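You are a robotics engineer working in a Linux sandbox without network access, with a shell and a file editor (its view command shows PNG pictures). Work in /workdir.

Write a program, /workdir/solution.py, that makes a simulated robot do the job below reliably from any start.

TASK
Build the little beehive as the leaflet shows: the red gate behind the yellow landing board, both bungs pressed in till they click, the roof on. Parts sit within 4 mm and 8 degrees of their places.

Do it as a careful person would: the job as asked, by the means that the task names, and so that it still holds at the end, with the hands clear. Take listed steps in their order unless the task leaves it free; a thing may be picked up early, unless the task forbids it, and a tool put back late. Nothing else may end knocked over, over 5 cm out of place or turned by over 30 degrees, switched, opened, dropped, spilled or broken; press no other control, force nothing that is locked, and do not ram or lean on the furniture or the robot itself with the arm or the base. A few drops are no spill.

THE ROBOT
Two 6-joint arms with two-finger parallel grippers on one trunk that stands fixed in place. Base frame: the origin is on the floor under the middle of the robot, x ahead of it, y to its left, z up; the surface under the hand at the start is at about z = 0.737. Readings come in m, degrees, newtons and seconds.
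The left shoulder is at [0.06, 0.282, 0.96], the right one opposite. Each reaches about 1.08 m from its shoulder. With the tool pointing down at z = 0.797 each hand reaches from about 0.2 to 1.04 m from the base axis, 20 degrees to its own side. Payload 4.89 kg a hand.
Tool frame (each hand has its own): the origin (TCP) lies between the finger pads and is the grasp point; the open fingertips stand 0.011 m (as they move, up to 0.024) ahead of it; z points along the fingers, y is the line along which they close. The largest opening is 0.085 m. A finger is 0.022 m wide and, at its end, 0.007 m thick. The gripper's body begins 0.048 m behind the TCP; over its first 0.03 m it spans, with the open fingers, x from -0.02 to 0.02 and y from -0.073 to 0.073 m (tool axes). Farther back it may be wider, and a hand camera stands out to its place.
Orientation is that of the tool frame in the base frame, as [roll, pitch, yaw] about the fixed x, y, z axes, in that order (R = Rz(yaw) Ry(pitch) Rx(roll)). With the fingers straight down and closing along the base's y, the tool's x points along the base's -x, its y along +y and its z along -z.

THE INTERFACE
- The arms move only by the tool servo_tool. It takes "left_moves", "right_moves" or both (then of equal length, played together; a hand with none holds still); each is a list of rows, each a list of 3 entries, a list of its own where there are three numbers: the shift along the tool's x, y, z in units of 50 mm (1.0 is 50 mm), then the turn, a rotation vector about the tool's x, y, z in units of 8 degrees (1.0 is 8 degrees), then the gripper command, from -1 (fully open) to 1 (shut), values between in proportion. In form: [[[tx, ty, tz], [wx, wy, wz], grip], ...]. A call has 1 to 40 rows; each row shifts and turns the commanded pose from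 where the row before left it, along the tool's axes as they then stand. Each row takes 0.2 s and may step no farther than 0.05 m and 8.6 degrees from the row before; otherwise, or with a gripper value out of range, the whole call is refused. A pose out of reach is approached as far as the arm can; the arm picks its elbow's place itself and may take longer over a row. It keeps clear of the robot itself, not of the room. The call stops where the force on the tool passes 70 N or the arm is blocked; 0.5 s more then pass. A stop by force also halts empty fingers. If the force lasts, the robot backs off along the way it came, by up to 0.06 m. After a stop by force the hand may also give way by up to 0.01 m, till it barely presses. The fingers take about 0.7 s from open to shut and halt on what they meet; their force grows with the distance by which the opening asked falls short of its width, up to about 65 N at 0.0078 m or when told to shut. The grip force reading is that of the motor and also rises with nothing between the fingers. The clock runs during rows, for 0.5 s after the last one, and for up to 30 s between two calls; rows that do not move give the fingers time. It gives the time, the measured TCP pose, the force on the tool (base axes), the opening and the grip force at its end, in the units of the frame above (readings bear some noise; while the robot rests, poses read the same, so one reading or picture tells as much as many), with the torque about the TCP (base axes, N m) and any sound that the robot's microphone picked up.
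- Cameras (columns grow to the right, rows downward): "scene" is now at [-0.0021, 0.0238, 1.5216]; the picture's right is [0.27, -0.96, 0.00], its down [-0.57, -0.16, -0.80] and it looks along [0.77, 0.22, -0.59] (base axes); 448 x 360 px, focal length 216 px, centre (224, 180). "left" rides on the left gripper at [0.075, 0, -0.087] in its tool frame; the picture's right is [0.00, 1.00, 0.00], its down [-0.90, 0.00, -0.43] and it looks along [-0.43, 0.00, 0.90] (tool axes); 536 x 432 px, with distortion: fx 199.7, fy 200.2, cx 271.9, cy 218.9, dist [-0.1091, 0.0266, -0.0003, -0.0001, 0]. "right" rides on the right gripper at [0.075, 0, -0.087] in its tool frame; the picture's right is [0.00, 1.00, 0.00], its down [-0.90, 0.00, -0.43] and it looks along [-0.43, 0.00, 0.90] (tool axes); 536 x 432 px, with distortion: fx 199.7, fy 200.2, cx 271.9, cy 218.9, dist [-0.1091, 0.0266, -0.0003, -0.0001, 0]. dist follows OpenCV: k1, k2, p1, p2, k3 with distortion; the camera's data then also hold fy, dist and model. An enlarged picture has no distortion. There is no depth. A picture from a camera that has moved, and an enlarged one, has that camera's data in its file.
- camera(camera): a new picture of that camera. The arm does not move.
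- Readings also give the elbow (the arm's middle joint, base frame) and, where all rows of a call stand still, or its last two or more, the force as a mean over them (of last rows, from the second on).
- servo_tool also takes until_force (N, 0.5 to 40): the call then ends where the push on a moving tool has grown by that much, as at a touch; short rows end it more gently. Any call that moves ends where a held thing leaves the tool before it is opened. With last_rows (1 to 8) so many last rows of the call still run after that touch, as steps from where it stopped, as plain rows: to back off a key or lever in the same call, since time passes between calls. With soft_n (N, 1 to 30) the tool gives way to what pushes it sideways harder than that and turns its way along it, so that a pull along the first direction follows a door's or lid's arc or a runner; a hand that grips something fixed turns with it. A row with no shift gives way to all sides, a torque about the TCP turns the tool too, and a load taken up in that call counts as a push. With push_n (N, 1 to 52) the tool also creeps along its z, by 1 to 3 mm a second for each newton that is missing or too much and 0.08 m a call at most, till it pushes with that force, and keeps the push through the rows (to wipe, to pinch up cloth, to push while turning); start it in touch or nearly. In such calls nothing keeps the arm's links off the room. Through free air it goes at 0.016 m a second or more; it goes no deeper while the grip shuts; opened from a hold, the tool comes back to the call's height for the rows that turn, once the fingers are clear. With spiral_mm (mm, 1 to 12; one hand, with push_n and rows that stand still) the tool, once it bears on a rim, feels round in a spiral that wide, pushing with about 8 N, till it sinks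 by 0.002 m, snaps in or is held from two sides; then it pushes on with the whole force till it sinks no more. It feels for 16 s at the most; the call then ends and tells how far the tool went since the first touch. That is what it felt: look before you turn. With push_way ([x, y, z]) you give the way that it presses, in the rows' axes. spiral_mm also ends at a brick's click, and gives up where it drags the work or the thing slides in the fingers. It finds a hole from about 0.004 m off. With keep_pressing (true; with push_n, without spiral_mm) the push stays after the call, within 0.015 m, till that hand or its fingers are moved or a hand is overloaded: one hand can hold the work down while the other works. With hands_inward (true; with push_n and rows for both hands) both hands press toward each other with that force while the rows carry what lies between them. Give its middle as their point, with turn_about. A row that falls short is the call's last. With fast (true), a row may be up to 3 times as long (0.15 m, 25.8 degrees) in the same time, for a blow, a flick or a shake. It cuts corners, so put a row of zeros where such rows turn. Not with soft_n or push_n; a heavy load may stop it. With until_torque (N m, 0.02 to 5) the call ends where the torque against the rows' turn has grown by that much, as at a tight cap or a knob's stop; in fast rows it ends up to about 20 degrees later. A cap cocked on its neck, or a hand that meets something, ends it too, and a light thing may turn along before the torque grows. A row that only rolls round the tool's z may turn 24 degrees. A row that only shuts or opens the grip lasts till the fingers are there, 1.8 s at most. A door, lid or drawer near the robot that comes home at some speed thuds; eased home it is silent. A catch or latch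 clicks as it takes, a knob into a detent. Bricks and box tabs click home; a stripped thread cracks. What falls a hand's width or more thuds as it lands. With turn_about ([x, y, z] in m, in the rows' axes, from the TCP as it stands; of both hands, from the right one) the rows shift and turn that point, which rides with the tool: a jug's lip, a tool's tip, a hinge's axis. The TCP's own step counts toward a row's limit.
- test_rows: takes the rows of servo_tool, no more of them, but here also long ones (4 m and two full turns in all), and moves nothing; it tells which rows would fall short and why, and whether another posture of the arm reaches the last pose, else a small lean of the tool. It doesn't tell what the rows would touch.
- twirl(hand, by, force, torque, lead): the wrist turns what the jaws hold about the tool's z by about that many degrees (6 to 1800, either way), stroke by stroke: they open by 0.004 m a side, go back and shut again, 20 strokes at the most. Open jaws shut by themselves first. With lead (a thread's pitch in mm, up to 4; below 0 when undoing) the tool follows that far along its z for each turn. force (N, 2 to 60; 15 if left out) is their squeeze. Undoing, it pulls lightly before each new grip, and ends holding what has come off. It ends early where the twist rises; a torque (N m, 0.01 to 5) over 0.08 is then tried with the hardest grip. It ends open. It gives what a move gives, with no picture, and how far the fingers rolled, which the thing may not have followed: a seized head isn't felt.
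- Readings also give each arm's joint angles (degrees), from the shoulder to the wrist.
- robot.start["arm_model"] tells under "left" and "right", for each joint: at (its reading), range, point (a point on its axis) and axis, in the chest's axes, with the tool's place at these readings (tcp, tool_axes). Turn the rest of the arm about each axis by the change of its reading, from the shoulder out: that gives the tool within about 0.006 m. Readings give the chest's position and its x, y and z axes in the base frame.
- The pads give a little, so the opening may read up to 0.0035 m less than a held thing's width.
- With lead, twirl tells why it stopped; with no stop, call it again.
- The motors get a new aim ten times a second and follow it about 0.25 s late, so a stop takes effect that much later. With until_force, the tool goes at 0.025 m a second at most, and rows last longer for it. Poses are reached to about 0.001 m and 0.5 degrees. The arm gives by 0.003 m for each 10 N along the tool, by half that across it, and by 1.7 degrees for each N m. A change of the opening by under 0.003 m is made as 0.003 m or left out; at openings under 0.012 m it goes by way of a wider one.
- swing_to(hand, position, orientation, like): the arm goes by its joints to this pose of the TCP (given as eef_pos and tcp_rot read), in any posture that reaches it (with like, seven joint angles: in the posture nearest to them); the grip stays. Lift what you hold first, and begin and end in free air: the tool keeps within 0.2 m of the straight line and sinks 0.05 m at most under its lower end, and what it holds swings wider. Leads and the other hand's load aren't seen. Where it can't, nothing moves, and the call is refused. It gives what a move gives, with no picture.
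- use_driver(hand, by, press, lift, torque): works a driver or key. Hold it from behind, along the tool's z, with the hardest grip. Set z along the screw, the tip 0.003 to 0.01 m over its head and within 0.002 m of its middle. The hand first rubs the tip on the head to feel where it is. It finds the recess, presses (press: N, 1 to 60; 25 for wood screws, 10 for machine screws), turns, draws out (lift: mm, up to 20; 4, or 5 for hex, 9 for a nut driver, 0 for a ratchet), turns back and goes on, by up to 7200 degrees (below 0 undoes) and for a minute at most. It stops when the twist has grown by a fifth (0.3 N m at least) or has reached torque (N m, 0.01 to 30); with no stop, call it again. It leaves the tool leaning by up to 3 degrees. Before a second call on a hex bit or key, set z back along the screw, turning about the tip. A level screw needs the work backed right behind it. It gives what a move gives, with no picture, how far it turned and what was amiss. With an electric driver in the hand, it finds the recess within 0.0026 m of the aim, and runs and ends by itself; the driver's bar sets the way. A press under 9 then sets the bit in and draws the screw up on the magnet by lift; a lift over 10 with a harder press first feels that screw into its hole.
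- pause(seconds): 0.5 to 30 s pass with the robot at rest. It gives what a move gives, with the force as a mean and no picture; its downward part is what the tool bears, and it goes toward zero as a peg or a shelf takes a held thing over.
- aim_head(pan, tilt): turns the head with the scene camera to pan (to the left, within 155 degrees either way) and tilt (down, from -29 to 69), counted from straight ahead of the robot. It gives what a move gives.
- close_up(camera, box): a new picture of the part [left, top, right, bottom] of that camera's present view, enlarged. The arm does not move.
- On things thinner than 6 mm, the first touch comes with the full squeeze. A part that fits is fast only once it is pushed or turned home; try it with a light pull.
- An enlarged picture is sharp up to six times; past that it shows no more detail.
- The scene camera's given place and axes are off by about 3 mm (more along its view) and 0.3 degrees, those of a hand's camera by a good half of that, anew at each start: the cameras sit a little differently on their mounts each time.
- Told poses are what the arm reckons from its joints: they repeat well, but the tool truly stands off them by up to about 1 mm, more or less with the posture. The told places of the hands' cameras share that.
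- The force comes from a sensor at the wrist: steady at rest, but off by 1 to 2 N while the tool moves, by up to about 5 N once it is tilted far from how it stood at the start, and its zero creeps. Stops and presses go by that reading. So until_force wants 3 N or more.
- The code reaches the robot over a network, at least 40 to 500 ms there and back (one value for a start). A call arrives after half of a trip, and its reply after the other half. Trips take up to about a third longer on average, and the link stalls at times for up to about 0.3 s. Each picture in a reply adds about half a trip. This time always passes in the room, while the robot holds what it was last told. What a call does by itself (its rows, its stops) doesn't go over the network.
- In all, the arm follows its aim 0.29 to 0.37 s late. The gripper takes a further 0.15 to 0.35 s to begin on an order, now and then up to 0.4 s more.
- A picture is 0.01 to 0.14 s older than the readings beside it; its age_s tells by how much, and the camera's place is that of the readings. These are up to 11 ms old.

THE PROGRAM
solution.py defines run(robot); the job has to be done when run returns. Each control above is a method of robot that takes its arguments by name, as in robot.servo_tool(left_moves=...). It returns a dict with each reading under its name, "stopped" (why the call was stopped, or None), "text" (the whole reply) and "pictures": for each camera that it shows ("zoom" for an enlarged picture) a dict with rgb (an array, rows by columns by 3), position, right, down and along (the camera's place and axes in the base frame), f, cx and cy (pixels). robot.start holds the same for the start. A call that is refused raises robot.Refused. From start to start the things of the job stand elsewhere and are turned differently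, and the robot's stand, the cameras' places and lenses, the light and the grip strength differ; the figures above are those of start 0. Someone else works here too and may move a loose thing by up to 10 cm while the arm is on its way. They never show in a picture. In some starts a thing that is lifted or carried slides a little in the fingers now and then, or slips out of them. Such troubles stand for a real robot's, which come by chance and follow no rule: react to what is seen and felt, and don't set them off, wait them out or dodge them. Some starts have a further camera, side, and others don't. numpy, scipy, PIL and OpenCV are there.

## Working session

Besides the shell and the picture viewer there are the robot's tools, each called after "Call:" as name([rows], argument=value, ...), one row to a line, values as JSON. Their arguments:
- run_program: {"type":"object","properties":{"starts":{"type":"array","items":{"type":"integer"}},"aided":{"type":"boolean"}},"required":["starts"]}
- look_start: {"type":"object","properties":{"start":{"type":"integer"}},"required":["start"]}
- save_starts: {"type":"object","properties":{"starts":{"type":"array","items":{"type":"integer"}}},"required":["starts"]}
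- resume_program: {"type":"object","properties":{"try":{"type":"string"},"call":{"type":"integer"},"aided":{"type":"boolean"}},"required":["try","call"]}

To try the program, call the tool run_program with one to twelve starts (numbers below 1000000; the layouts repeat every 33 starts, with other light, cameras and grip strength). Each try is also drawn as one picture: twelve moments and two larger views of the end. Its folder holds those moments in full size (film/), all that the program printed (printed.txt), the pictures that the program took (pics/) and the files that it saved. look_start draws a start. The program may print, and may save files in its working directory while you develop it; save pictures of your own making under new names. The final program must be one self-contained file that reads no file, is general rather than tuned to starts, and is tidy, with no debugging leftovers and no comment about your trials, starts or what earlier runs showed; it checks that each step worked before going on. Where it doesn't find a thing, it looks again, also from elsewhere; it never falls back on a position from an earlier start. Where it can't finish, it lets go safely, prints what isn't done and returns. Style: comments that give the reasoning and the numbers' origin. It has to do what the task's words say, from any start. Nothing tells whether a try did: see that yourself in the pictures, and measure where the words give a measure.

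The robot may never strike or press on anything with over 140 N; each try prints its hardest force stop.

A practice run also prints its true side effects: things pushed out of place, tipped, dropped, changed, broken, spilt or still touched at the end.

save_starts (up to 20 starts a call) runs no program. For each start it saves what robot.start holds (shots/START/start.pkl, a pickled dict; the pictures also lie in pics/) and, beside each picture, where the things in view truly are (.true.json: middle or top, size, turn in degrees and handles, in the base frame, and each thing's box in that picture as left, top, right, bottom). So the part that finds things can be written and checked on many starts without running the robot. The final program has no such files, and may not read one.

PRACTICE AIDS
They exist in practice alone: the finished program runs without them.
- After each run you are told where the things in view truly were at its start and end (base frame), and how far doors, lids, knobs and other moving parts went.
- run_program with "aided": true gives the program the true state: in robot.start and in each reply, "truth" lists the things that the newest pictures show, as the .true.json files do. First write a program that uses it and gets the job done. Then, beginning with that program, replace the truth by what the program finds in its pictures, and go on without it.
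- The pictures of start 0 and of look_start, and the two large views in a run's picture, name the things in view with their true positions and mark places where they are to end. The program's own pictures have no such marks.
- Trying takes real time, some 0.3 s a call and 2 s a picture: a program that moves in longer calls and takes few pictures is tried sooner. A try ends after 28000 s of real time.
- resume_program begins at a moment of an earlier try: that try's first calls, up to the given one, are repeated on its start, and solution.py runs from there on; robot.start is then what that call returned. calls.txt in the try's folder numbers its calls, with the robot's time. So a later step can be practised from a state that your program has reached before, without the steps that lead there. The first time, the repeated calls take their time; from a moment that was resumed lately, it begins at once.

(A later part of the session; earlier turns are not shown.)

```bash
cd /workdir && cat src/20_parts.py src/25_hand.py
```

```text
# ----------------------------------------------------------------------------
# The kit. Sizes in millimetres, measured from close-ups of the parts. Every
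# part has its axes as in the finished hive: x along it (the feeder at +x),
# the landing board toward -y, z up.
# ----------------------------------------------------------------------------

SIGNS = (-1, 1)
FRAME_NOTCHES = (-87, -56, -25, 6, 37)
EXCLUDER_NOTCH, FEEDER_NOTCH = 57.8, 81.2
GATE_X = -40
BUNG_X = 75
FLOOR_TOP, POST_TOP, PIN_TOP = 14.5, 130, 142
CROWN_TOP = 7.5


def floor_shape():
    solids = [box(both(128), both(75), (0, FLOOR_TOP), "cedar"),
              box((GATE_X - 45, GATE_X + 45), (-105, -75), (5, FLOOR_TOP), "yellow", 1.5)]
    blocks = [block(both(128), both(75), (0, FLOOR_TOP)), block((GATE_X - 45, GATE_X + 45), (-105, -75), (5, FLOOR_TOP))]
    for i, j in itertools.product(SIGNS, SIGNS):
        # A post is a core and three lips, which leave a groove for each of two walls.
        for x, y in (((106, 128), (53, 75)), ((100, 106), (66.5, 75)),
                     ((100, 108.5), (47, 55.5)), ((119.5, 128), (47, 53))):
            solids.append(box(i * np.array(x), j * np.array(y), (FLOOR_TOP, POST_TOP), "cedar"))
        pin = i * 117, j * 64
        solids.append(Solid(circle(*pin, 135, 3, 10), circle(*pin, PIN_TOP, 1.5, 10), "wood"))
        blocks += [block((i * 100, i * 128), (j * 47, j * 75), (FLOOR_TOP, POST_TOP)),
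                   block((pin[0] - 3, pin[0] + 3), (pin[1] - 3, pin[1] + 3), (POST_TOP, PIN_TOP))]
    return Shape(solids, blocks)


def eased(half, top):
    """A board's outline with its two lower corners cut off."""
    return [(-half + 2, 0), (half - 2, 0), (half, 5), (half, top), (-half, top), (-half, 5)]


def end_wall_shape():
    return Shape([prism(eased(52, 115), "x", -5, 5, "pale")], [block(both(5), both(52), (0, 115))])


def long_wall_shape(numbered):
    solids = [prism(eased(105, 102), "y", -5, 5, "pale")]
    blocks = [block(both(105), both(5), (0, 115))]
    notches = [(x, 8.7) for x in FRAME_NOTCHES] + [(EXCLUDER_NOTCH, 3.7), (FEEDER_NOTCH, 8.7)]
    starts, ends = [-105] + [x + half for x, half in notches], [x - half for x, half in notches] + [105]
    for a, b in zip(starts, ends):
        right = [(b, 115)] if b == 105 else [(b, 112), (b - 3, 115)]
        left = [(a, 115)] if a == -105 else [(a + 3, 115), (a, 112)]
        solids.append(prism([(a, 102), (b, 102)] + right + left, "y", -5, 5, "pale"))
    if numbered:  # the two rails that the gate runs in
        for i in SIGNS:
            solids += [box((GATE_X + i * 22.5, GATE_X + i * 28), (-10.1, -5), (17, 60), "steel", 0.5),
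                       box((GATE_X + i * 18, GATE_X + i * 28), (-13.1, -10.1), (17, 60), "steel", 0.5)]
            blocks.append(block((GATE_X + i * 18, GATE_X + i * 28), (-13.1, -5), (17, 60)))
    return Shape(solids, blocks)


def gate_shape():
    return Shape([prism(eased(22, 90), "y", -2, 2, "red"), box(both(6), (-20, -2), (68, 86), "red", 1.5)],
                 [block(both(22), both(2), (0, 90)), block(both(6), (-20, -2), (68, 86))])


def frame_shape():
    """Hanging parts have their origin in their top face."""
    solids = [box(both(8), both(65.5), (-12, 0), "wood", 0.5), box(both(5), both(43), (-98, -92.5), "wood", 0.5),
              box(both(1.5), both(43), (-92.5, -12), "yellow")]
    solids += [box(both(8), (j * 43, j * 54.5), (-98, -12), "wood", 0.5) for j in SIGNS]
    return Shape(solids, [block(both(8), both(65.5), (-12, 0)), block(both(8), both(54.5), (-98, -12))])


def excluder_shape():
    return Shape([box(both(3), both(65.5), (-12, 0), "white", 0.5), box(both(1.5), both(54), (-110, -12), "white", 0.5)],
                 [block(both(3), both(65.5), (-12, 0)), block(both(1.5), both(54), (-110, -12))])


def feeder_shape():
    solids = [box(both(17), both(47), (-98, 0), "green", 2.0)]
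    for j in SIGNS:
        solids += [box(both(8), (j * 47, j * 65.5), (-12, 0), "green", 0.5),
                   box(both(8), (j * 47, j * 54.5), (-32, -12), "green", 0.5)]
    return Shape(solids, [block(both(17), both(47), (-98, 0)), block(both(8), both(65.5), (-12, 0)),
                          block(both(8), both(54.5), (-32, -12))])


def crown_shape():
    holes = [(i * 117, j * 64, 3.8) for i in SIGNS for j in SIGNS] + [(i * BUNG_X, 0, 11.3) for i in SIGNS]
    return Shape([box(both(128), both(75), (0, CROWN_TOP), "wood"), box(both(35), both(7), (CROWN_TOP, 24), "cedar", 1.5)],
                 [block(both(128), both(75), (0, CROWN_TOP)), block(both(35), both(7), (CROWN_TOP, 24))],
                 [(x, y, z, radius, facing) for x, y, radius in holes for z, facing in ((CROWN_TOP, 1), (0, -1))])


def bung_shape():
    return Shape([Solid(circle(0, 0, 7, 16, 24), circle(0, 0, 20, 16, 24), "cork"),
                  Solid(circle(0, 0, 0, 10.5, 12), circle(0, 0, 7, 11, 12), "cork")],
                 [(turn("z", a) @ shift(z=10 * MM), np.array([14.8, 6.2, 10]) * MM) for a in (0, 45, 90, 135)])


def roof_shape():
    solids = [prism([(-82, 0), (82, 0), (82, 36.5), (0, 63.4), (-82, 36.5)], "x", -134.7, 134.7, "white"),
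              box(both(143), both(8), (66, 83), "white", 1.5)]
    blocks = [block(both(135), both(82), (0, 37)), block(both(143), both(8), (66, 83))]
    for j in SIGNS:
        solids.append(prism([(0, 63.4), (j * 93, 33), (j * 94, 37.3), (0, 68.2)], "x", -143, 143, "maroon"))
        blocks.append((shift(0, j * 45 * MM, 46 * MM) @ turn("x", -j * 18), np.array([143, 50, 7]) * MM))
    return Shape(solids, blocks)


def wall_rack_shape():
    solids = [box(both(125), both(57), (0, 8), "wood", 1.0)]
    solids += [box(both(125), (y - 3, y + 3), (8, 24), "wood", 1.0) for y in (-53.5, -36.5, -8.5, 8.5, 36.5, 53.5)]
    return Shape(solids, [block(both(125), both(57), (0, 24))])


RACK_NOTCHES = (-102, -68, -34, 0, 34, 66, 106)  # five frames, the excluder, the feeder


def frame_rack_shape():
    solids = [box((-124, 136), both(66), (0, 8), "wood", 0.5)]
    blocks = [block((-124, 136), both(66), (0, 8))]
    halves = [9.3] * 5 + [4.5, 9.3]
    starts = [-124] + [x + half for x, half in zip(RACK_NOTCHES, halves)]
    ends = [x - half for x, half in zip(RACK_NOTCHES, halves)] + [136]
    for j in SIGNS:
        y = j * 56, j * 66
        solids.append(box((-124, 136), y, (92, 114), "wood"))
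        solids += [box(x, y, (114, 122), "wood") for x in zip(starts, ends)]
        solids += [box(x, y, (8, 92), "wood", 0.5) for x in ((-124, -112), (124, 136))]
        blocks.append(block((-124, 136), y, (8, 122)))
    return Shape(solids, blocks)


def stand_shape():
    solids = [box(both(30), both(25), (0, 5), "wood", 0.5), box(both(30), both(8), (5, 8), "wood", 0.5)]
    solids += [box(both(30), (j * 2.5, j * 8), (8, 36), "wood", 0.5) for j in SIGNS]
    return Shape(solids, [block(both(30), both(25), (0, 5)), block(both(30), both(8), (5, 36))])


def place(x=0.0, y=0.0, z=0.0, yaw=0.0):
    return shift(x * MM, y * MM, z * MM) @ turn("z", yaw)


# ----------------------------------------------------------------------------
# The hand, in the tool frame
# ----------------------------------------------------------------------------

WIDEST = 85 * MM


def tip_reach(opening):
    """How far the fingertips stand ahead of the TCP: they swing on 57 mm links, from 24 mm shut to 11 mm open."""
    link = 57 * MM
    return 24 * MM - 0.93 * (link - np.sqrt(link ** 2 - (opening / 2 - 5 * MM) ** 2))


@functools.lru_cache(maxsize=None)
def hand_shape(millimetres):
    """The hand at an opening. A pad is 7 mm thick; from 5 mm behind its tip a 6 mm backing lies on it."""
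    gap, tip = millimetres / 2, tip_reach(millimetres * MM) / MM
    pads = [(both(11), (j * gap, j * (gap + 7)), (tip - 38, tip)) for j in SIGNS]
    rest = [(both(20), both(min(75, gap + 60)), (-100, -48)),
            (both(37), both(37), (-145, -98)),  # the body
            ((66, 98), both(15), (-112, -78)), ((37, 70), both(6), (-122, -98)),  # the camera and its bracket
            ((-55, -30), both(18), (-116, -80))]  # a box on the far side
    for j in SIGNS:
        rest += [(both(7.5), (j * (gap + 7), j * (gap + 11.5)), (tip - 8, tip - 5)),
                 (both(7.5), (j * (gap + 7), j * (gap + 13)), (tip - 38, tip - 8)),
                 (both(14), (j * gap, j * (gap + 31)), (tip - 50, tip - 38)),
                 (both(20), (j * gap * 0.75, j * min(75, gap + 46)), (-48, tip - 50))]
    # The camera looks out of its own housing, so that must not hide anything from it.
    solids = [box(*sizes, "dark") for sizes in pads + rest[:2] + rest[4:]]
    return Shape(solids, [block(*sizes) for sizes in pads + rest], with_edges=False)


def fingertips_shape(opening):
    """The pads' tips, by which a hand's camera learns how it sits on its mount."""
    gap, tip = opening / MM / 2, tip_reach(opening) / MM
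    half = [(11, tip - 37.5), (11, tip - 4), (9.8, tip - 1.2), (7, tip)]
    outline = half + [(-x, z) for x, z in half[::-1]]
    solids = [prism(outline, "y", j * gap, j * (gap + 7), "dark") for j in SIGNS]
    return Shape(solids, [block(both(11), both(gap + 7), (tip - 37.5, tip))])
```

```bash
cd /workdir && cat src/30_vision.py
```

```text
# ----------------------------------------------------------------------------
# Seeing: the shapes' edges are laid over the pictures and fitted to them
# ----------------------------------------------------------------------------

class Thing:
    """A rigid thing in the room, as far as it is known."""

    def __init__(self, name, shape, pose=None):
        self.name, self.shape, self.pose = name, shape, pose
        self.carrier = None  # the rack, hive or arm that it moves with

    @property
    def middle(self):
        return apply(self.pose, self.shape.middle)


def ramp(x, zero, one):
    return np.clip((x - zero) / (one - zero), 0, 1)


def likeness(rgb, colour):
    """0 to 1: how well pixels suit a material.

    Log ratios of the channels do not change with brightness, and the ramps
    leave room for about 0.1 of colour cast.
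    """
    level = np.log(rgb.astype(np.float32) + 6)
    r, b = level[..., 0] - level[..., 1], level[..., 2] - level[..., 1]
    if colour in ("wood", "cork"):
        return ramp(r, 0.0, 0.1) * ramp(r, 0.85, 0.65) * ramp(r - b, 0.15, 0.3)
    if colour == "cedar":
        return ramp(r, 0.1, 0.22) * ramp(r + b, 0.65, 0.45)
    if colour == "yellow":
        return ramp(r, -0.1, 0.0) * ramp(r + b, -0.35, -0.55)
    if colour in ("red", "maroon"):
        return ramp(r, 0.35, 0.55) * ramp(r + 1.5 * b, 0.15, 0.35)
    if colour == "green":
        return ramp(r, -0.15, -0.35) * ramp(b, -0.15, -0.35)
    if colour == "pale":
        return ramp(r, 0.1, 0.0) * ramp(r, -0.65, -0.45) * ramp(b, -0.4, -0.22)
    if colour in ("white", "steel"):
        return ramp(np.hypot(r, b), 0.5, 0.3)
    return ramp(level[..., 1], 5.2, 4.8)


class View:
    """One picture without distortion, with its camera's pose (x right, y down, z along)."""

    def __init__(self, picture, pose, doubt, robot_parts=()):
        """Views that share the object `doubt` (the spread of their pose) are corrected together."""
        self.rgb = np.ascontiguousarray(picture["rgb"]).astype(np.float32)
        self.height, self.width = self.rgb.shape[:2]
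        self.f = picture["f"]
        self.centre = np.array([picture["cx"], picture["cy"]]) - 0.5  # OpenCV counts from a pixel's middle
        self.pose, self.doubt, self.robot_parts = pose, doubt, list(robot_parts)
        # The root evens out the contrast of edges in light and in shade.
        self.tones = cv2.GaussianBlur(np.sqrt(self.rgb + 4), (0, 0), 0.7)
        self.maps = {}

    @property
    def eye(self):
        return self.pose[:3, 3]

    def project(self, points):
        """Pixels and depths of points."""
        local = (points - self.eye) @ self.pose[:3, :3]
        depth = np.maximum(local[..., 2], 1e-4)
        return local[..., :2] / depth[..., None] * self.f + self.centre, depth

    def on_level(self, pixels, z):
        """Where the pixels' rays meet a height."""
        flat = (np.asarray(pixels, float) - self.centre) / self.f
        rays = np.concatenate([flat, np.ones_like(flat[..., :1])], -1) @ self.pose[:3, :3].T
        return self.eye + rays * ((z - self.eye[2]) / np.minimum(rays[..., 2:], -1e-3))

    def inside(self, pixels, border):
        return ((pixels > border) & (pixels < np.array([self.width, self.height]) - 1 - border)).all(-1)


def sample(image, pixels):
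    pixels = pixels.astype(np.float32)
    return cv2.remap(image, pixels[..., 0], pixels[..., 1], cv2.INTER_LINEAR, borderMode=cv2.BORDER_REPLICATE)


class Outline:
    """The samples of a thing's edges that one view should show."""

    STEP = 0.5  # pixels between the probes across an edge

    def __init__(self, thing, view, others=()):
        shape, R = thing.shape, thing.pose[:3, :3]
        eye = apply(inverse(thing.pose), view.eye)
        to_eye = unit(eye - shape.points)
        face_a, face_b = dots(shape.normals_a, to_eye), dots(shape.normals_b, to_eye)
        border = (face_a > 0) != (face_b > 0)
        crease = np.minimum(face_a, face_b) > 0.12  # a face seen flatter than this merges with the border
        wanted = np.choose(shape.kinds, [border | crease, border, np.maximum(face_a, face_b) > 0.12, face_a > 0.3])
        index = np.flatnonzero(wanted)
        index = index[view.inside(view.project(apply(thing.pose, shape.points[index]))[0], 4)]
        outward = unit(shape.normals_a + shape.normals_b)
        lifted = shape.points + 0.3 * MM * (to_eye + outward * (shape.kinds != JOINT)[:, None])
        index = index[~shape.hides(eye, lifted[index])]
        for other in [*others, *view.robot_parts]:
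            if other is not thing and other.pose is not None and len(index):
                back = inverse(other.pose)
                index = index[~other.shape.hides(apply(back, view.eye), apply(back @ thing.pose, lifted[index]))]
        kinds, outward, tangents = shape.kinds[index], outward[index], shape.tangents[index]
        sideways = unit(np.cross(tangents, to_eye[index]))
        away = np.where((kinds == RIM)[:, None], shape.normals_b[index], outward)
        sideways *= np.where(dots(sideways, away) < 0, -1, 1)[:, None]
        # A rounded edge shows where the line of sight grazes the rounding.
        bevels = np.where(kinds == SHARP, shape.bevels[index], 0.0)[:, None]
        grazed = np.where(border[index, None], sideways, outward)
        points = shape.points[index] + bevels * (grazed - np.sqrt(2) * outward)

        self.thing, self.view, self.index = thing, view, index
        self.border = (border[index] & (kinds != JOINT)) | (kinds == RIM)
        self.colours, self.lengths = shape.colours[index], shape.lengths[index]
        self.weights = np.where(self.border, 1.0, np.where(bevels[:, 0] > 0, 0.1, 0.5))
        self.points = apply(thing.pose, points)
        self.pixels, depth = view.project(self.points)
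        # The picture of an edge is the plane through the eye and the edge.
        plane = sideways @ R.T
        across = (plane @ view.pose[:3, :3])[:, :2]
        self.normals = unit(across)
        self.scale = view.f / depth / np.maximum(np.linalg.norm(across, axis=1), 1e-6)  # pixels a metre
        self.plane = plane

    def __len__(self):
        return len(self.index)

    def rates(self, pivot):
        """Metres that each sample moves across its edge for a step about the pivot."""
        return np.c_[self.plane, np.cross(self.points - pivot, self.plane)]

    def probe(self, reach):
        """Edge strength (0 to 1) and raw slope at offsets across each edge, out to `reach` pixels."""
        count = int(reach / self.STEP) + 6
        offsets = np.arange(-count, count + 1) * self.STEP
        grid = self.pixels[:, None] + offsets[None, :, None] * self.normals[:, None]
        along = 1.5 * (self.normals[:, ::-1] * [1, -1])[:, None]
        left, middle, right = (sample(self.view.tones, grid + k * along) for k in (-1, 0, 1))
        slope = np.linalg.norm(np.gradient((left + middle + right) / 3, self.STEP, axis=1), axis=2)
        aslant = np.linalg.norm(right - left, axis=2) / 3  # large where an edge runs another way
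        clean = np.maximum(slope - 1.5 * aslant, 0)
        strength = clean ** 2 / (clean ** 2 + 0.3 ** 2)  # grain gives slopes of about 0.1
        within = sample(self.view.rgb, grid - 2.0 * self.normals[:, None])
        for colour in np.unique(self.colours[self.border]):
            rows = self.border & (self.colours == colour)
            strength[rows] *= 0.15 + 0.85 * likeness(within[rows], COLOURS[colour])
        return offsets, strength * self.view.inside(grid, 1), slope

    def match(self, tolerance):
        """For each sample: metres to the likeliest edge near it, and the trust in that (0 to 1)."""
        width = np.maximum(tolerance * self.scale, 0.7)[:, None]
        offsets, strength, slope = self.probe(min(3 * width.max(), 40))
        before, here, after = slope[:, :-2], slope[:, 1:-1], slope[:, 2:]
        peak = (here > before) & (here >= after)
        # Sharpening leaves a faint echo on both sides of a strong edge.
        peak &= here > 0.4 * ndimage.maximum_filter1d(slope, 13, axis=1)[:, 1:-1]
        place = offsets[1:-1] + self.STEP * 0.5 * (before - after) / np.minimum(before - 2 * here + after, -1e-6)
        trust = np.where(peak, strength[:, 1:-1] * np.exp(-0.5 * np.minimum((place / width) ** 2, 50)), 0)
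        rows, best = np.arange(len(self)), trust.argmax(1)
        trust = trust[rows, best]
        return np.where(trust > 0, place[rows, best], 0) / self.scale, trust


def outlines(things, views, others):
    found = (Outline(thing, view, [*things, *(o for o in others if o not in things)])
             for thing in things for view in views)
    return [outline for outline in found if len(outline)]


def agreement(things, views, others, tolerance=0.7 * MM):
    """(share of the things' visible borders that the pictures bear out, length of these borders)."""
    seen = total = 0.0
    for outline in outlines(things, views, others):
        lengths = outline.lengths * outline.border
        seen += lengths @ ramp(outline.match(tolerance)[1], 0.1, 0.4)
        total += lengths.sum()
    return seen / max(total, 1e-9), total


def move_things(things, motion):
    for thing in things:
        thing.pose = motion @ thing.pose


def align(things, views, others, doubt, rng):
    """Shift things as one body to where their edges suit the pictures best.

    This is a random search that narrows down, so that it is not caught by the
    nearest of several parallel edges as a plain fit would be.
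    """
    found = outlines(things, views, others)
    if not found:
        return
    pivot = things[0].middle
    rates = np.vstack([o.rates(pivot) for o in found]) * doubt
    weights = np.concatenate([o.weights for o in found])
    reach = 2.5 * np.percentile(np.linalg.norm(rates, axis=1), 90) + MM
    cells = np.linspace(-reach, reach, 161)
    cell = cells[1] - cells[0]
    table = []
    for o in found:
        offsets, strength, _ = o.probe(min(reach * o.scale.max(), 120))
        strength = ndimage.maximum_filter1d(strength, 1 + int(cell * np.median(o.scale) / o.STEP), axis=1)
        columns = np.rint((cells * o.scale[:, None] - offsets[0]) / o.STEP).astype(int)
        table.append(np.take_along_axis(strength, np.clip(columns, 0, len(offsets) - 1), axis=1))
    table = np.vstack(table)
    rows = rng.permutation(len(table))[:500]
    table, rates, weights = table[rows], rates[rows] / cell, weights[rows] / weights[rows].sum()
    steps = np.vstack([np.zeros(6), rng.normal(size=(1500, 6))])
    for width in (0.3, 0.2, 0.13, 0.08, 0.05, 0.03):
        blur = max(width * 32, 0.4 * MM / cell)  # 32 cells are one standard deviation
        kernel = -0.5 * (np.arange(-int(3 * blur), int(3 * blur) + 1) / blur) ** 2
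        soft = np.exp(ndimage.grey_dilation(np.log(table + 1e-3), structure=kernel[None]))
        soft[:, [0, -1]] = 0
        columns = np.clip(np.rint(steps @ rates.T + 80).astype(int), 0, 160)
        scores = soft[np.arange(len(soft)), columns] @ weights - 0.003 * (steps ** 2).sum(1)
        best = steps[np.argsort(-scores)[:40]]
        steps = np.vstack([best, np.repeat(best, 20, 0) + width * rng.normal(size=(800, 6))])
    move_things(things, nudge(best[0] * doubt, pivot))


def refine(bodies, views, others, tolerances=(1.5, 1.0, 0.6, 0.4, 0.3), expected=None):
    """Least-squares fit of bodies, each (things, spread), and of the views' own poses.

    The spreads hold each body near its `expected` pose (by default the present
    one). Tolerances are in millimetres. Returns the covariance of the bodies' steps.
    """
    rigs = list({id(v.doubt): [w for w in views if w.doubt is v.doubt] for v in views}.values())
    groups = [things for things, _ in bodies] + rigs
    doubts = np.concatenate([doubt for _, doubt in bodies] + [rig[0].doubt for rig in rigs])
    priors = list(expected or [things[0].pose for things, _ in bodies]) + [rig[0].pose for rig in rigs]
    everything = list(dict.fromkeys([*others, *(t for things, _ in bodies for t in things)]))
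    for tolerance in tolerances:
        pivots = [things[0].middle for things, _ in bodies] + [rig[0].eye.copy() for rig in rigs]
        normal = np.diag(doubts ** -2.0)
        pull = np.concatenate([step_between(g[0].pose, prior, pivot)
                               for g, prior, pivot in zip(groups, priors, pivots)]) / doubts ** 2
        for (i, (things, _)), (j, rig) in itertools.product(enumerate(bodies), enumerate(rigs, len(bodies))):
            slots = np.r_[6 * i:6 * i + 6, 6 * j:6 * j + 6]
            for o in outlines(things, rig, everything):
                miss, trust = o.match(tolerance * MM)
                # An edge is found to about 0.4 pixels, and the shapes are right to about 0.2 mm.
                weights = trust * o.weights / ((0.4 / o.scale) ** 2 + (0.2 * MM) ** 2)
                rates = np.c_[o.rates(pivots[i]), -o.rates(pivots[j])]
                normal[np.ix_(slots, slots)] += rates.T @ (rates * weights[:, None])
                pull[slots] += rates.T @ (weights * miss)
        steps = np.linalg.solve(normal, pull).reshape(-1, 6)
        for group, step, pivot in zip(groups, steps, pivots):
            move_things(group, nudge(step, pivot))
    return np.linalg.inv(normal)[:6 * len(bodies), :6 * len(bodies)]
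```

```bash
cd /workdir && cat src/40_reach.py src/50_grasps.py
```

```text
# ----------------------------------------------------------------------------
# Clearance between boxes and balls
# ----------------------------------------------------------------------------

FAR = 0.06  # larger gaps are not told apart


def blocks_of(things):
    """The things' clearance boxes in the room, as (poses, half sizes)."""
    things = [t for t in things if t.pose is not None]
    return (np.concatenate([t.pose @ t.shape.block_poses for t in things]),
            np.concatenate([t.shape.block_halves for t in things]))


def point_gaps(points, blocks):
    """Distances from points (..., 3) to each box."""
    poses, halves = blocks
    axes = poses[:, :3, :3].transpose(1, 0, 2).reshape(3, -1)
    origins = np.einsum("mi,mij->mj", poses[:, :3, 3], poses[:, :3, :3])
    local = (points @ axes).reshape(*points.shape[:-1], -1, 3) - origins
    beyond = np.maximum(np.abs(local) - halves, 0)
    return np.sqrt(dots(beyond, beyond))


def shape_gaps(shape, poses, blocks, far=FAR):
    """For each pose of a shape, its least gap to the boxes (by separating axes; below 0 they overlap)."""
    own = poses[:, None] @ shape.block_poses
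    radii = np.linalg.norm(shape.block_halves, axis=1)
    n, k, m = np.nonzero(point_gaps(own[..., :3, 3], blocks) - radii[:, None] < far)
    A, B, a, b = own[n, k], blocks[0][m], shape.block_halves[k], blocks[1][m]
    C = A[:, :3, :3].transpose(0, 2, 1) @ B[:, :3, :3]
    t = np.einsum("nij,ni->nj", A[:, :3, :3], B[:, :3, 3] - A[:, :3, 3])
    size = np.abs(C)
    gaps = np.maximum((np.abs(t) - a - np.einsum("nij,nj->ni", size, b)).max(1, initial=-1),
                      (np.abs(np.einsum("ni,nij->nj", t, C)) - b - np.einsum("nij,ni->nj", size, a)).max(1, initial=-1))
    for i, j in itertools.product(range(3), range(3)):
        i1, i2, j1, j2 = (i + 1) % 3, (i + 2) % 3, (j + 1) % 3, (j + 2) % 3
        length = np.sqrt(np.maximum(1 - C[:, i, j] ** 2, 1e-6))
        gap = (np.abs(t[:, i2] * C[:, i1, j] - t[:, i1] * C[:, i2, j]) - a[:, i1] * size[:, i2, j]
               - a[:, i2] * size[:, i1, j] - b[:, j1] * size[:, i, j2] - b[:, j2] * size[:, i, j1]) / length
        gaps = np.where(length > 0.05, np.maximum(gaps, gap), gaps)
    least = np.full(len(poses), far)
    np.minimum.at(least, n, gaps)
    return least


# ----------------------------------------------------------------------------
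# The arm's geometry
# ----------------------------------------------------------------------------

class Linkage:
    """Closed-form kinematics of one arm, for the posture that it starts in (elbow up).

    A stance is (heading, out, height, pitch, bend, roll): the heading of the
    arm's plane, the first wrist joint's place in that plane, and the three
    wrist angles, in radians and metres. The way between two stances that are
    within the limits is within them too. Lengths are those of the arm model.
    """

    UPPER, FORE, WRIST, TOOL = 0.425, 0.392, 0.1, 0.242
    LONGEST = 0.803  # the elbow stays 21 degrees short of straight, where it still moves precisely

    def __init__(self, base):
        self.base = np.array(base)
        self.aside = -0.134 * np.sign(base[1])

    @staticmethod
    def _axes(heading_):
        zero = np.zeros_like(heading_)
        return (np.stack([np.cos(heading_), np.sin(heading_), zero], -1),
                np.stack([-np.sin(heading_), np.cos(heading_), zero], -1))

    def stances(self, poses):
        x, z = poses[..., :3, 0], poses[..., :3, 2]
        wrist = poses[..., :3, 3] - self.TOOL * z - self.base
        distance = np.maximum(np.hypot(wrist[..., 0], wrist[..., 1]), 0.135)
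        heading_ = np.arctan2(wrist[..., 1], wrist[..., 0]) - np.arcsin(self.aside / distance)
        out, side = self._axes(heading_)
        link = unit(np.cross(z, side))
        joint = wrist - self.WRIST * link
        return np.stack([heading_, dots(joint, out), joint[..., 2], np.arctan2(link[..., 2], dots(link, out)),
                         np.arcsin(np.clip(dots(z, side), -1, 1)),
                         np.arctan2(dots(np.cross(-link, x), z), dots(-link, x))], -1)

    def _frames(self, stances):
        heading_, reach, height, pitch, bend, roll = (stances[..., i, None] for i in range(6))
        out, side = self._axes(heading_[..., 0])
        link = np.cos(pitch) * out + np.sin(pitch) * UP
        z = np.cos(bend) * np.cross(side, link) + np.sin(bend) * side
        x = -np.cos(roll) * link - np.sin(roll) * np.cross(z, link)
        return out, side, self.base + reach * out + height * UP, link, x, z

    def poses(self, stances):
        _, side, joint, link, x, z = self._frames(stances)
        T = np.zeros(stances.shape[:-1] + (4, 4))
        T[..., :3, :] = np.stack([x, np.cross(z, x), z, joint + self.aside * side + self.WRIST * link + self.TOOL * z], -1)
        T[..., 3, 3] = 1
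        return T

    def allows(self, stances, spare=0.0):
        """Whether stances keep off the joints' ends and the wrist's singularity, with `spare` metres of reach."""
        heading_, reach, height, pitch, bend, roll = np.moveaxis(stances, -1, 0)
        length = np.hypot(reach, height)
        return ((np.abs(heading_) < 1.7) & (reach > 0.1) & (length > 0.25) & (length < self.LONGEST - spare)
                & (pitch > -1.4) & (pitch < 2.0) & (np.abs(bend) < 1.25) & (np.abs(roll) < np.radians(172) - 10 * spare))

    def reaches(self, poses, spare=0.0):
        return self.allows(self.stances(poses), spare)

    def links(self, poses):
        """The arm's links as (one end, other end, radius)."""
        stances = self.stances(poses)
        out, side, joint, link, _, z = self._frames(stances)
        reach, height = stances[..., 1, None], stances[..., 2, None]
        length = np.hypot(reach, height)
        cos = (self.UPPER ** 2 + length ** 2 - self.FORE ** 2) / (2 * self.UPPER * length)
        rise = np.arctan2(height, reach) + np.arccos(np.clip(cos, -1, 1))
        elbow = self.base + self.UPPER * (np.cos(rise) * out + np.sin(rise) * UP)
        aside = self.aside * side
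        wrist = joint + aside + self.WRIST * link
        return [(self.base + aside, elbow + aside, 0.06), (elbow, joint, 0.05),
                (joint - 0.15 * aside, joint + aside, 0.044), (joint + aside - 0.025 * link, wrist, 0.044),
                (wrist - 0.025 * z, wrist + 0.09 * z, 0.044)]

    def balls(self, poses):
        """The links as strings of balls: (middles, radii)."""
        middles, radii = [], []
        for (a, b, radius), count in zip(self.links(poses), (7, 9, 5, 4, 4)):
            middles += [a + (b - a) * t for t in np.linspace(0, 1, count)]
            radii += [1.1 * radius] * count
        return np.stack(middles, -2), np.array(radii)

    def gaps(self, poses, opening, blocks, far=FAR):
        """For each tool pose, the least gap of hand and links to the boxes. Links count 10 mm thicker."""
        middles, radii = self.balls(poses)
        links = (point_gaps(middles[:, 7:], blocks) - radii[7:, None]).min((1, 2)) - 10 * MM
        return np.minimum(links, shape_gaps(hand_shape(round(opening / MM)), poses, blocks, far))


# ----------------------------------------------------------------------------
# How each kind of part can be held, and where it belongs
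# ----------------------------------------------------------------------------

def pinch(closing, tip, lean, width, cost):
    """Two grasps (camera on either side) as (tool pose in the part's frame, width, cost).

    The fingers close along a level direction (`closing`, degrees from x). The
    middle of their tips is at `tip`: (along the closing direction, across it,
    height) in millimetres. They come from above, leaning toward +across.
    """
    T = (turn("z", closing) @ place(*tip) @ turn("x", 180 - lean) @ shift(z=-tip_reach(width * MM)))
    return [(T @ turn("z", roll), width * MM, cost) for roll in (90, -90)]


def lean_cost(lean):
    return (abs(lean) / 45) ** 2 if abs(lean) < 60 else 1.8 + (abs(lean) - 60) / 60


def edge_grasps(closing, width, half, bottom, top, depths, spots, under=True):
    """Grasps over the edges of an upright board; depths maps a grasp's depth to its cost."""
    grasps = []
    for (depth, cost), across, lean in itertools.product(depths.items(), spots, range(-60, 61, 15)):
        # Of a leaning pad, 22 mm wide with rounded corners, one corner goes deepest.
        height = top - depth + 8 * abs(np.sin(np.radians(lean)))
        grasps += pinch(closing, (0, across, height), lean, width, cost + lean_cost(lean) + (across / half) ** 2)
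    depth = max(depths)
    for side, part, slant in itertools.product(SIGNS, (0.2, 0.45, 0.7), (-30, 0, 30)):
        lean = side * 90 + slant
        grasps += pinch(closing, (0, side * (half - depth), top + part * (bottom - top)), lean, width, 1.5 + lean_cost(lean))
    for part, slant in itertools.product((-0.5, 0, 0.5) if under else (), (-30, 0, 30)):
        grasps += pinch(closing, (0, part * half, bottom + depth), 180 + slant, width, 4.0)
    return grasps


def span_grasps(closing, width, tips, leans, cost, along=0):
    return [g for tip in tips for lean in leans
            for g in pinch(closing, (along, *tip), lean, width, cost + lean_cost(lean - np.mean(leans)))]


class Kind:
    """What parts of one kind have in common.

    travel: how far above its seat the part first meets its guides.
    narrows: heights above the seat where it enters further guides.
    turns: the turns about z under which it looks and fits the same.
    """

    def __init__(self, shape, grasps, travel, narrows=(), turns=(0, 180)):
        self.shape, self.travel, self.turns = shape, travel * MM, turns
        self.narrows = [self.travel] + [n * MM for n in narrows]
        poses, widths, costs = (np.array(column) for column in zip(*grasps))
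        free = np.zeros(len(poses), bool)
        for width in np.unique(widths):  # only the pads may touch the part
            rows = widths == width
            free[rows] = shape_gaps(hand_shape(round(width / MM) + 2), poses[rows],
                                    (shape.block_poses, shape.block_halves), 2 * MM) > 0.5 * MM
        self.grasps, self.widths, self.costs = poses[free], widths[free], costs[free]


def kinds_of_parts():
    wall = {26: 0.0, 20: 0.4}
    # In the hive the outermost frame and the feeder leave the fingers little
    # room, so there are shallow grasps too.
    bar = {19: 0.0, 12: 0.5, 9: 1.0}
    slants = range(-45, 46, 15)
    long_grasps = edge_grasps(90, 10, 105, 0, 115, wall, (-86, -71, -47, -22, 0, 22, 41, 71, 86))
    bar_spots = range(-48, 49, 12)
    knob = [g for lean, tip in ((0, (-15, 69)), (-15, (-13.7, 70)), (-30, (-12.7, 71)), (-45, (-11, 72)), (-60, (-8.7, 73)))
            for g in pinch(0, (0, *tip), lean, 12, lean_cost(lean + 15))]
    # A gate that lies is taken by its long edges, from whichever face is up.
    heights = range(15, 76, 10)
    lying = [g for depth, cost in ((8, 2.0), (4, 2.5), (1, 3.2)) for side in SIGNS
             for g in span_grasps(0, 44, [(-side * depth, z) for z in heights], [side * 90 + s for s in slants], cost)]
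    feeder = edge_grasps(0, 34, 47, -98, 0, {19: 0.0, 12: 0.5, 9: 1.0}, range(-32, 33, 8))
    return {
        "end wall": Kind(end_wall_shape(), edge_grasps(0, 10, 52, 0, 115, wall, range(-36, 37, 9)), POST_TOP - FLOOR_TOP),
        "plain long wall": Kind(long_wall_shape(False), long_grasps, POST_TOP - FLOOR_TOP, turns=(0,)),
        "numbered long wall": Kind(long_wall_shape(True), long_grasps, POST_TOP - FLOOR_TOP, turns=(0,)),
        "gate": Kind(gate_shape(), knob + lying, 60, turns=(0,)),
        "frame": Kind(frame_shape(), edge_grasps(0, 16, 54.5, -98, 0, bar, bar_spots, under=False), 99, (13,)),
        "excluder": Kind(excluder_shape(), edge_grasps(0, 6, 54, -110, 0, bar, bar_spots, under=False), 111, (13,)),
        "feeder": Kind(feeder_shape(), feeder, 99, (33, 13)),
        "crown board": Kind(crown_shape(), [g for lean in slants for g in pinch(
            90, (0, 0, 9.5 + 11 * abs(np.sin(np.radians(lean)))), lean, 14, lean_cost(lean))], PIN_TOP - POST_TOP),
        "bung": Kind(bung_shape(), [g for closing in range(0, 180, 15) for lean in (-30, -15, 0, 15, 30) for g in pinch(
            closing, (0, 0, 9 + 11 * abs(np.sin(np.radians(lean)))), lean, 32, 3 * lean_cost(lean))], 7,
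                     turns=tuple(range(0, 360, 30))),
        "roof": Kind(roof_shape(), [g for lean in slants for g in pinch(
            90, (0, 0, 68.5 + 11 * abs(np.sin(np.radians(lean)))), lean, 16, 2 * lean_cost(lean))], 26),
    }
```

```bash
cd /workdir && cat solution.py; echo ------; cat dev/tools.py; echo ------; cat dev/mini.py; echo -----; cat dev/reach.py; echo -----; cat dev/ed.py; cat mont.py
```

```text
import numpy as np, pickle
from scipy.spatial.transform import Rotation as Rot
LOG=open('log.txt','w')
def log(*a):
    print(*a,file=LOG); LOG.flush()
np.set_printoptions(precision=4,suppress=True,linewidth=160)
def rx(a): return Rot.from_euler('x',a,degrees=True).as_matrix()
def ry(a): return Rot.from_euler('y',a,degrees=True).as_matrix()
def rz(a): return Rot.from_euler('z',a,degrees=True).as_matrix()
DOWN=np.diag([-1.,1,-1])
class A:
    def __init__(s,robot,h):
        s.r=robot;s.h=h;s.g=-1;s.up(robot.start)
    def up(s,r):
        s.p=np.array(r[s.h+'_eef_pos']);s.R=Rot.from_euler('xyz',r[s.h+'_tcp_rot'],degrees=True).as_matrix();s.last=r
    def go(s,p,R=None,w=None,step=0.04,still=0,**kw):
        if R is None:R=s.R
        if w is not None:s.g=float(np.clip(1-2*w/0.085,-1,1))
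        p=np.array(p,float)
        rv=Rot.from_matrix(s.R.T@R).as_rotvec()
        n=int(max(1,np.ceil(np.linalg.norm(p-s.p)/step),np.ceil(np.degrees(np.linalg.norm(rv))/8)))
        rows=[]
        for i in range(n):
            Ri=s.R@Rot.from_rotvec(rv*i/n).as_matrix()
            rows.append([(Ri.T@(p-s.p)/n/0.05).tolist(),(np.degrees(rv)/n/8).tolist(),s.g])
        rows+=[[[0,0,0],[0,0,0],s.g]]*still
        for k in range(0,len(rows),40):
            r=s.r.servo_tool(**{s.h+'_moves':rows[k:k+40]},**kw)
            if r['stopped']:break
        s.up(r);pm,Rm=s.p,s.R
        log(s.h,'t',r['t'],'to',p,'err mm',(s.p-p)*1000,'deg',np.degrees(Rot.from_matrix(R.T@s.R).as_rotvec()).round(2),'F',r[s.h+'_force'],'T',r[s.h+'_wrist_torque'],'w',r[s.h+'_grip_width'],r[s.h+'_gripper_force'],r['stopped'],[l for l in r['text'].split('\n') if not l.startswith(('t:','left_','right_','chest','head','left j','right j','stops so'))])
        if 'measured one' not in r['text'] and 'short by' not in r['text']: s.p,s.R=p,R
        return r
    def view(s,target,az,el,dist):
        # az: direction the camera looks along (deg); el: 90 = straight down
        R=rz(az)@ry(-(90-el-15))@DOWN
        d=rz(az)@np.array([np.cos(np.radians(el)),0,-np.sin(np.radians(el))])
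        c=np.array(target)-d*dist
        return c-R@np.array([0.075,0,-0.087]),R
    def zoom(s,target,z):
        d=s.R.T@(np.array(target)-s.p)-np.array([0.075,0,-0.087])
        x=d[1];y=d@np.array([-0.902,0,-0.431]);w=d@np.array([-0.431,0,0.902])
        x/=w;y/=w;r2=x*x+y*y;k=1-0.1091*r2+0.0266*r2*r2
        u=271.9+199.7*x*k;v=218.9+200.2*y*k
        a=268/z;b=216/z
        u=np.clip(u,a,536-a);v=np.clip(v,b,432-b)
        r=s.r.close_up(camera=s.h,box=[int(u-a),int(v-b),int(u+a),int(v+b)])
        p=r['pictures']['zoom'];p['tool']=(s.p.copy(),s.R.copy());p['cam']=s.h
        log('zoom',[int(u-a),int(v-b),int(u+a),int(v+b)],{k:v for k,v in p.items() if k not in('rgb','tool')},p['rgb'].shape,'in tool',s.R.T@(p['position']-s.p),s.R.T@p['along'],s.R.T@p['right'])
        return p
def run(robot):
    T={}
    for t in robot.start['truth']: T.setdefault(t['name'],[]).append(t)
    L=A(robot,'left');Rr=A(robot,'right')
    P=[]
    def add(a,c,z,name):
        q=a.zoom(c,z);q['name']=name;q['held']=(Rr.p.copy(),Rr.R.copy());q['w']=a.last[a.h+'_grip_width'];q['wr']=Rr.last['right_grip_width'];P.append(q)
    p,R=L.view([0.55,-0.1,1.1],-90,0,0.25);L.go([0.55,0.3,1.2]);L.go(p+[0,0.15,0],R)
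    for w in(0.085,0.06,0.035,0.02,0.0):
        Rr.go([0.55,-0.1,1.07],rz(90)@DOWN,w=w,still=4);L.go(p,R,still=2);add(L,[0.55,-0.1,1.1],3,'grip');add(Rr,Rr.p,2.2,'own')
    L.go(p+[0,0.15,0],R)
    for name,k,yo,w in(('numbered long wall',0,180,0.03),('wax frame',4,90,0.028),('queen excluder',0,90,0.02),('syrup feeder',0,90,0.046),('end wall',1,180,0.03),('entrance gate',0,180,0.06)):
        e=T[name][k];c=np.array(e['centre']);c[2]=e['foot_top_z'][1]+0.004
        if name[0]=='n':c+=rz(e['yaw'])@[0,0.004,0]
        tl=ry(-20) if yo==90 else np.eye(3)
        G=rz(e['yaw']+yo)@tl@DOWN
        if name=='entrance gate': L.go(p+[0,0.3,0],R)
        Rr.go([Rr.p[0],Rr.p[1],1.0]);Rr.go(c+[0,0,0.13],G,w=w);Rr.go(c+[0,0,0.03],still=2)
        Rr.go(c,step=0.01,until_force=8);Rr.go(Rr.p,w=0,still=3)
        Rr.go(c+[0,0,0.14],step=0.01)
        for az in(0,90,35):
            Rr.go([0.55,-0.1,1.15],rz(az)@tl@DOWN,still=2);L.go(p+[0,0.07*(name[0]=='n' and az>0),0],R,still=2)
            add(L,[0.55,-0.1,1.09],2.8 if name[0]=='n' else 3.6 if az==0 else 3,name)
            if az==90: add(L,[0.55,-0.05,1.04],6,name)
        L.go(p+[0,0.3 if name=='entrance gate' else 0.15,0],R)
        Rr.go(c+[0,0,0.14],G,still=2);Rr.go(c,step=0.01,until_force=8);Rr.go(Rr.p,w=w,still=3);Rr.go(c+[0,0,0.14])
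    pickle.dump((P,robot.start['truth']),open('survey.pkl','wb'))
------
import numpy as np, cv2
np.set_printoptions(precision=2,suppress=True,linewidth=170)
def draw(S,view,things,others=(),sc=2,tol=0.0007):
    im=cv2.resize(view.rgb[:,:,::-1].astype(np.uint8),None,fx=sc,fy=sc,interpolation=cv2.INTER_CUBIC)
    for o in S['outlines']([t for t in things if t.pose is not None],[view],others):
        m,tr=o.match(tol)
        for p,n,b,t in zip(o.pixels,o.normals,o.border,tr):
            c=(p+0.5)*sc-0.5;d=np.array([n[1],-n[0]])*2
            col=((0,255,0) if b else (255,255,0)) if t>0.25 else ((255,0,255) if b else (255,0,0))
            cv2.line(im,tuple(((c-d)*16).astype(int).tolist()),tuple(((c+d)*16).astype(int).tolist()),col,1,cv2.LINE_AA,4)
    return im
def mont(ims,cols,out):
    h=max(i.shape[0] for i in ims);w=max(i.shape[1] for i in ims)
    M=np.zeros((-(-len(ims)//cols)*h,cols*w,3),np.uint8)
    for k,i in enumerate(ims): M[(k//cols)*h:(k//cols)*h+i.shape[0],(k%cols)*w:(k%cols)*w+i.shape[1]]=i
    cv2.imwrite(out,M)
def ortho(view,T,xr,yr,ppm=6,grid=10):
    # T: plane frame (x,y in plane); ranges in mm
    xs=np.arange(xr[0],xr[1],1/ppm);ys=np.arange(yr[1],yr[0],-1/ppm)
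    X,Y=np.meshgrid(xs,ys);P=np.stack([X,Y,0*X],-1)*0.001@T[:3,:3].T+T[:3,3]
    px=view.project(P)[0].astype(np.float32)
    im=cv2.remap(view.rgb[:,:,::-1].astype(np.uint8),px[...,0],px[...,1],cv2.INTER_CUBIC)
    ov=im.copy()
    for x in range(int(np.ceil(xr[0]/grid))*grid,int(xr[1]),grid):
        u=int(round((x-xr[0])*ppm));cv2.line(ov,(u,0),(u,im.shape[0]),(255,255,255),1);cv2.putText(im,str(x),(u+1,10),0,0.35,(0,255,255));cv2.putText(ov,str(x),(u+1,10),0,0.35,(0,255,255))
    for y in range(int(np.ceil(yr[0]/grid))*grid,int(yr[1]),grid):
        v=int(round((yr[1]-y)*ppm));cv2.line(ov,(0,v),(im.shape[1],v),(255,255,255),1);cv2.putText(im,str(y),(0,v-1),0,0.35,(0,255,255));cv2.putText(ov,str(y),(0,v-1),0,0.35,(0,255,255))
    return cv2.addWeighted(im,0.7,ov,0.3,0)
def campose(p):
    T=np.eye(4);R=np.c_[p['right'],p['down'],p['along']];u,_,vt=np.linalg.svd(R);T[:3,:3]=u@vt;T[:3,3]=p['position'];return T
------
import numpy as np, pickle
from scipy.spatial.transform import Rotation as Rot
LOG=open('log.txt','w')
def log(*a):
    print(*a,file=LOG); LOG.flush()
np.set_printoptions(precision=4,suppress=True,linewidth=160)
def rx(a): return Rot.from_euler('x',a,degrees=True).as_matrix()
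def ry(a): return Rot.from_euler('y',a,degrees=True).as_matrix()
def rz(a): return Rot.from_euler('z',a,degrees=True).as_matrix()
DOWN=np.diag([-1.,1,-1])
class A:
    def __init__(s,robot,h):
        s.r=robot;s.h=h;s.g=-1;s.up(robot.start)
    def up(s,r):
        s.p=np.array(r[s.h+'_eef_pos']);s.R=Rot.from_euler('xyz',r[s.h+'_tcp_rot'],degrees=True).as_matrix();s.last=r
    def go(s,p,R=None,w=None,step=0.04,still=0,**kw):
        if R is None:R=s.R
        if w is not None:s.g=float(np.clip(1-2*w/0.085,-1,1))
        p=np.array(p,float)
        rv=Rot.from_matrix(s.R.T@R).as_rotvec()
        n=int(max(1,np.ceil(np.linalg.norm(p-s.p)/step),np.ceil(np.degrees(np.linalg.norm(rv))/8)))
        rows=[]
        for i in range(n):
            Ri=s.R@Rot.from_rotvec(rv*i/n).as_matrix()
            rows.append([(Ri.T@(p-s.p)/n/0.05).tolist(),(np.degrees(rv)/n/8).tolist(),s.g])
        rows+=[[[0,0,0],[0,0,0],s.g]]*still
        for k in range(0,len(rows),40):
            r=s.r.servo_tool(**{s.h+'_moves':rows[k:k+40]},**kw)
            if r['stopped']:break
        s.up(r);pm,Rm=s.p,s.R
        log(s.h,'t',r['t'],'to',p,'err mm',(s.p-p)*1000,'deg',np.degrees(Rot.from_matrix(R.T@s.R).as_rotvec()).round(2),'F',r[s.h+'_force'],'T',r[s.h+'_wrist_torque'],'w',r[s.h+'_grip_width'],r[s.h+'_gripper_force'],r['stopped'],[l for l in r['text'].split('\n') if not l.startswith(('t:','left_','right_','chest','head','left j','right j','stops so'))])
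        if 'measured one' not in r['text'] and 'short by' not in r['text']: s.p,s.R=p,R
        return r
    def view(s,target,az,el,dist):
        # az: direction the camera looks along (deg); el: 90 = straight down
        R=rz(az)@ry(-(90-el-15))@DOWN
        d=rz(az)@np.array([np.cos(np.radians(el)),0,-np.sin(np.radians(el))])
        c=np.array(target)-d*dist
        return c-R@np.array([0.075,0,-0.087]),R
    def zoom(s,target,z):
        d=s.R.T@(np.array(target)-s.p)-np.array([0.075,0,-0.087])
        x=d[1];y=d@np.array([-0.902,0,-0.431]);w=d@np.array([-0.431,0,0.902])
        x/=w;y/=w;r2=x*x+y*y;k=1-0.1091*r2+0.0266*r2*r2
        u=271.9+199.7*x*k;v=218.9+200.2*y*k
        a=268/z;b=216/z
        u=np.clip(u,a,536-a);v=np.clip(v,b,432-b)
        r=s.r.close_up(camera=s.h,box=[int(u-a),int(v-b),int(u+a),int(v+b)])
        p=r['pictures']['zoom'];p['tool']=(s.p.copy(),s.R.copy());p['cam']=s.h
        log('zoom',[int(u-a),int(v-b),int(u+a),int(v+b)],{k:v for k,v in p.items() if k not in('rgb','tool')},p['rgb'].shape,'in tool',s.R.T@(p['position']-s.p),s.R.T@p['along'],s.R.T@p['right'])
        return p
-----
import sys,json,glob,time;sys.path.insert(0,'dev')
from tools import *
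for f in('10_geometry','20_parts','25_hand','30_vision','40_reach','50_grasps'):exec(open(f'src/{f}.py').read())
t0=time.time();K=kinds_of_parts();print(time.time()-t0,{k:len(v.grasps) for k,v in K.items()})
L={'L':Linkage([0.06,0.42,0.96]),'R':Linkage([0.06,-0.42,0.96])}
T=shift(0.6,0.1,1)@turn('z',30)@turn('x',160)@turn('y',20);print(np.abs(L['L'].poses(L['L'].stances(T))-T).max())
H=FLOOR_TOP+114
plan=[('end wall',place(-114,0,FLOOR_TOP)),('end wall',place(114,0,FLOOR_TOP)),('plain long wall',place(0,61,FLOOR_TOP)),('numbered long wall',place(0,-61,FLOOR_TOP)),('gate',place(GATE_X,-68.5,FLOOR_TOP))]+[('frame',place(x,0,H)) for x in FRAME_NOTCHES]+[('excluder',place(EXCLUDER_NOTCH,0,H)),('feeder',place(FEEDER_NOTCH,0,H)),('crown board',place(0,0,130)),('bung',place(-75,0,130.5)),('bung',place(75,0,130.5)),('roof',place(0,0,120))]
built=[Thing('f',floor_shape(),np.eye(4))];ok=[]
for n,P in plan:
    k=K[n];B=blocks_of(built);drop=np.full(len(k.grasps),99.)
    for d in(12,10,8,6,4,2,0):
        for w in np.unique(k.widths):
            m=k.widths==w;g=shape_gaps(hand_shape(round(w/MM)+2),shift(z=d*MM)@P@k.grasps[m],B,0.003)
            i=np.flatnonzero(m)[g>0.0004];drop[i]=d
    c=k.costs+drop*0.2;ok.append(c);i=c.argmin();print(n,(drop<99).sum(),round(c[i],2),drop[i],end=' | ')
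    built.append(Thing(n,k.shape,P))
print()
for s in range(20):
    t=[t for t in json.load(open(f'shots/{s}/pics/000_scene.true.json'))['things'] if t['name']=='hive floor'][0]
    F=shift(*t['centre'][:2],t['foot_top_z'][0])@turn('z',t['yaw'])@shift(0,0.015,0)
    o=[]
    for dx in(0,-0.04):
      for (n,P),c in zip(plan,ok):
        k=K[n];best=[]
        for a in 'LR':
            b=99
            for tn in k.turns[:2]:
                G=shift(dx)@F@P@k.grasps
                m=L[a].reaches(G,0.004)&L[a].reaches(shift(z=k.travel+0.02)@G,0.004)
                if m.any():b=min(b,c[m].min()-c.min())
            best.append(b)
        o.append(''.join('-' if b>9 else str(int(round(b*2))) for b in best))
      o.append('|')
    print(s,F[:2,3],t['yaw'],' '.join(o))
-----
class Ed:
    def __init__(s,f): s.f='/workdir/src/'+f+'.py';s.s=open(s.f).read()
    def r(s,a,b,n=None):
        assert a in s.s,('missing',a)
        if n: assert s.s.count(a)==n,('count',s.s.count(a),a)
        s.s=s.s.replace(a,b);open(s.f,'w').write(s.s);return s
    def between(s,a,b,new):
        i=s.s.index(a);j=s.s.index(b,i+1) if b else len(s.s)
        s.s=s.s[:i]+new+s.s[j:];open(s.f,'w').write(s.s);return s
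import sys,cv2,numpy as np
# mont.py out cols scale files...
out,cols,sc=sys.argv[1],int(sys.argv[2]),float(sys.argv[3])
ims=[cv2.imread(f) for f in sys.argv[4:]]
ims=[cv2.resize(i,None,fx=sc,fy=sc,interpolation=cv2.INTER_CUBIC if sc>1 else cv2.INTER_AREA) for i in ims]
h=max(i.shape[0] for i in ims);w=max(i.shape[1] for i in ims)
rows=(len(ims)+cols-1)//cols
M=np.zeros((rows*h,cols*w,3),np.uint8)
for k,i in enumerate(ims):
    M[(k//cols)*h:(k//cols)*h+i.shape[0],(k%cols)*w:(k%cols)*w+i.shape[1]]=i
    n='/'.join(sys.argv[4+k].split('/')[-3::2])
    cv2.putText(M,n,((k%cols)*w+3,(k//cols)*h+12),cv2.FONT_HERSHEY_SIMPLEX,0.4,(0,255,255),1)
cv2.imwrite(out,M)
```

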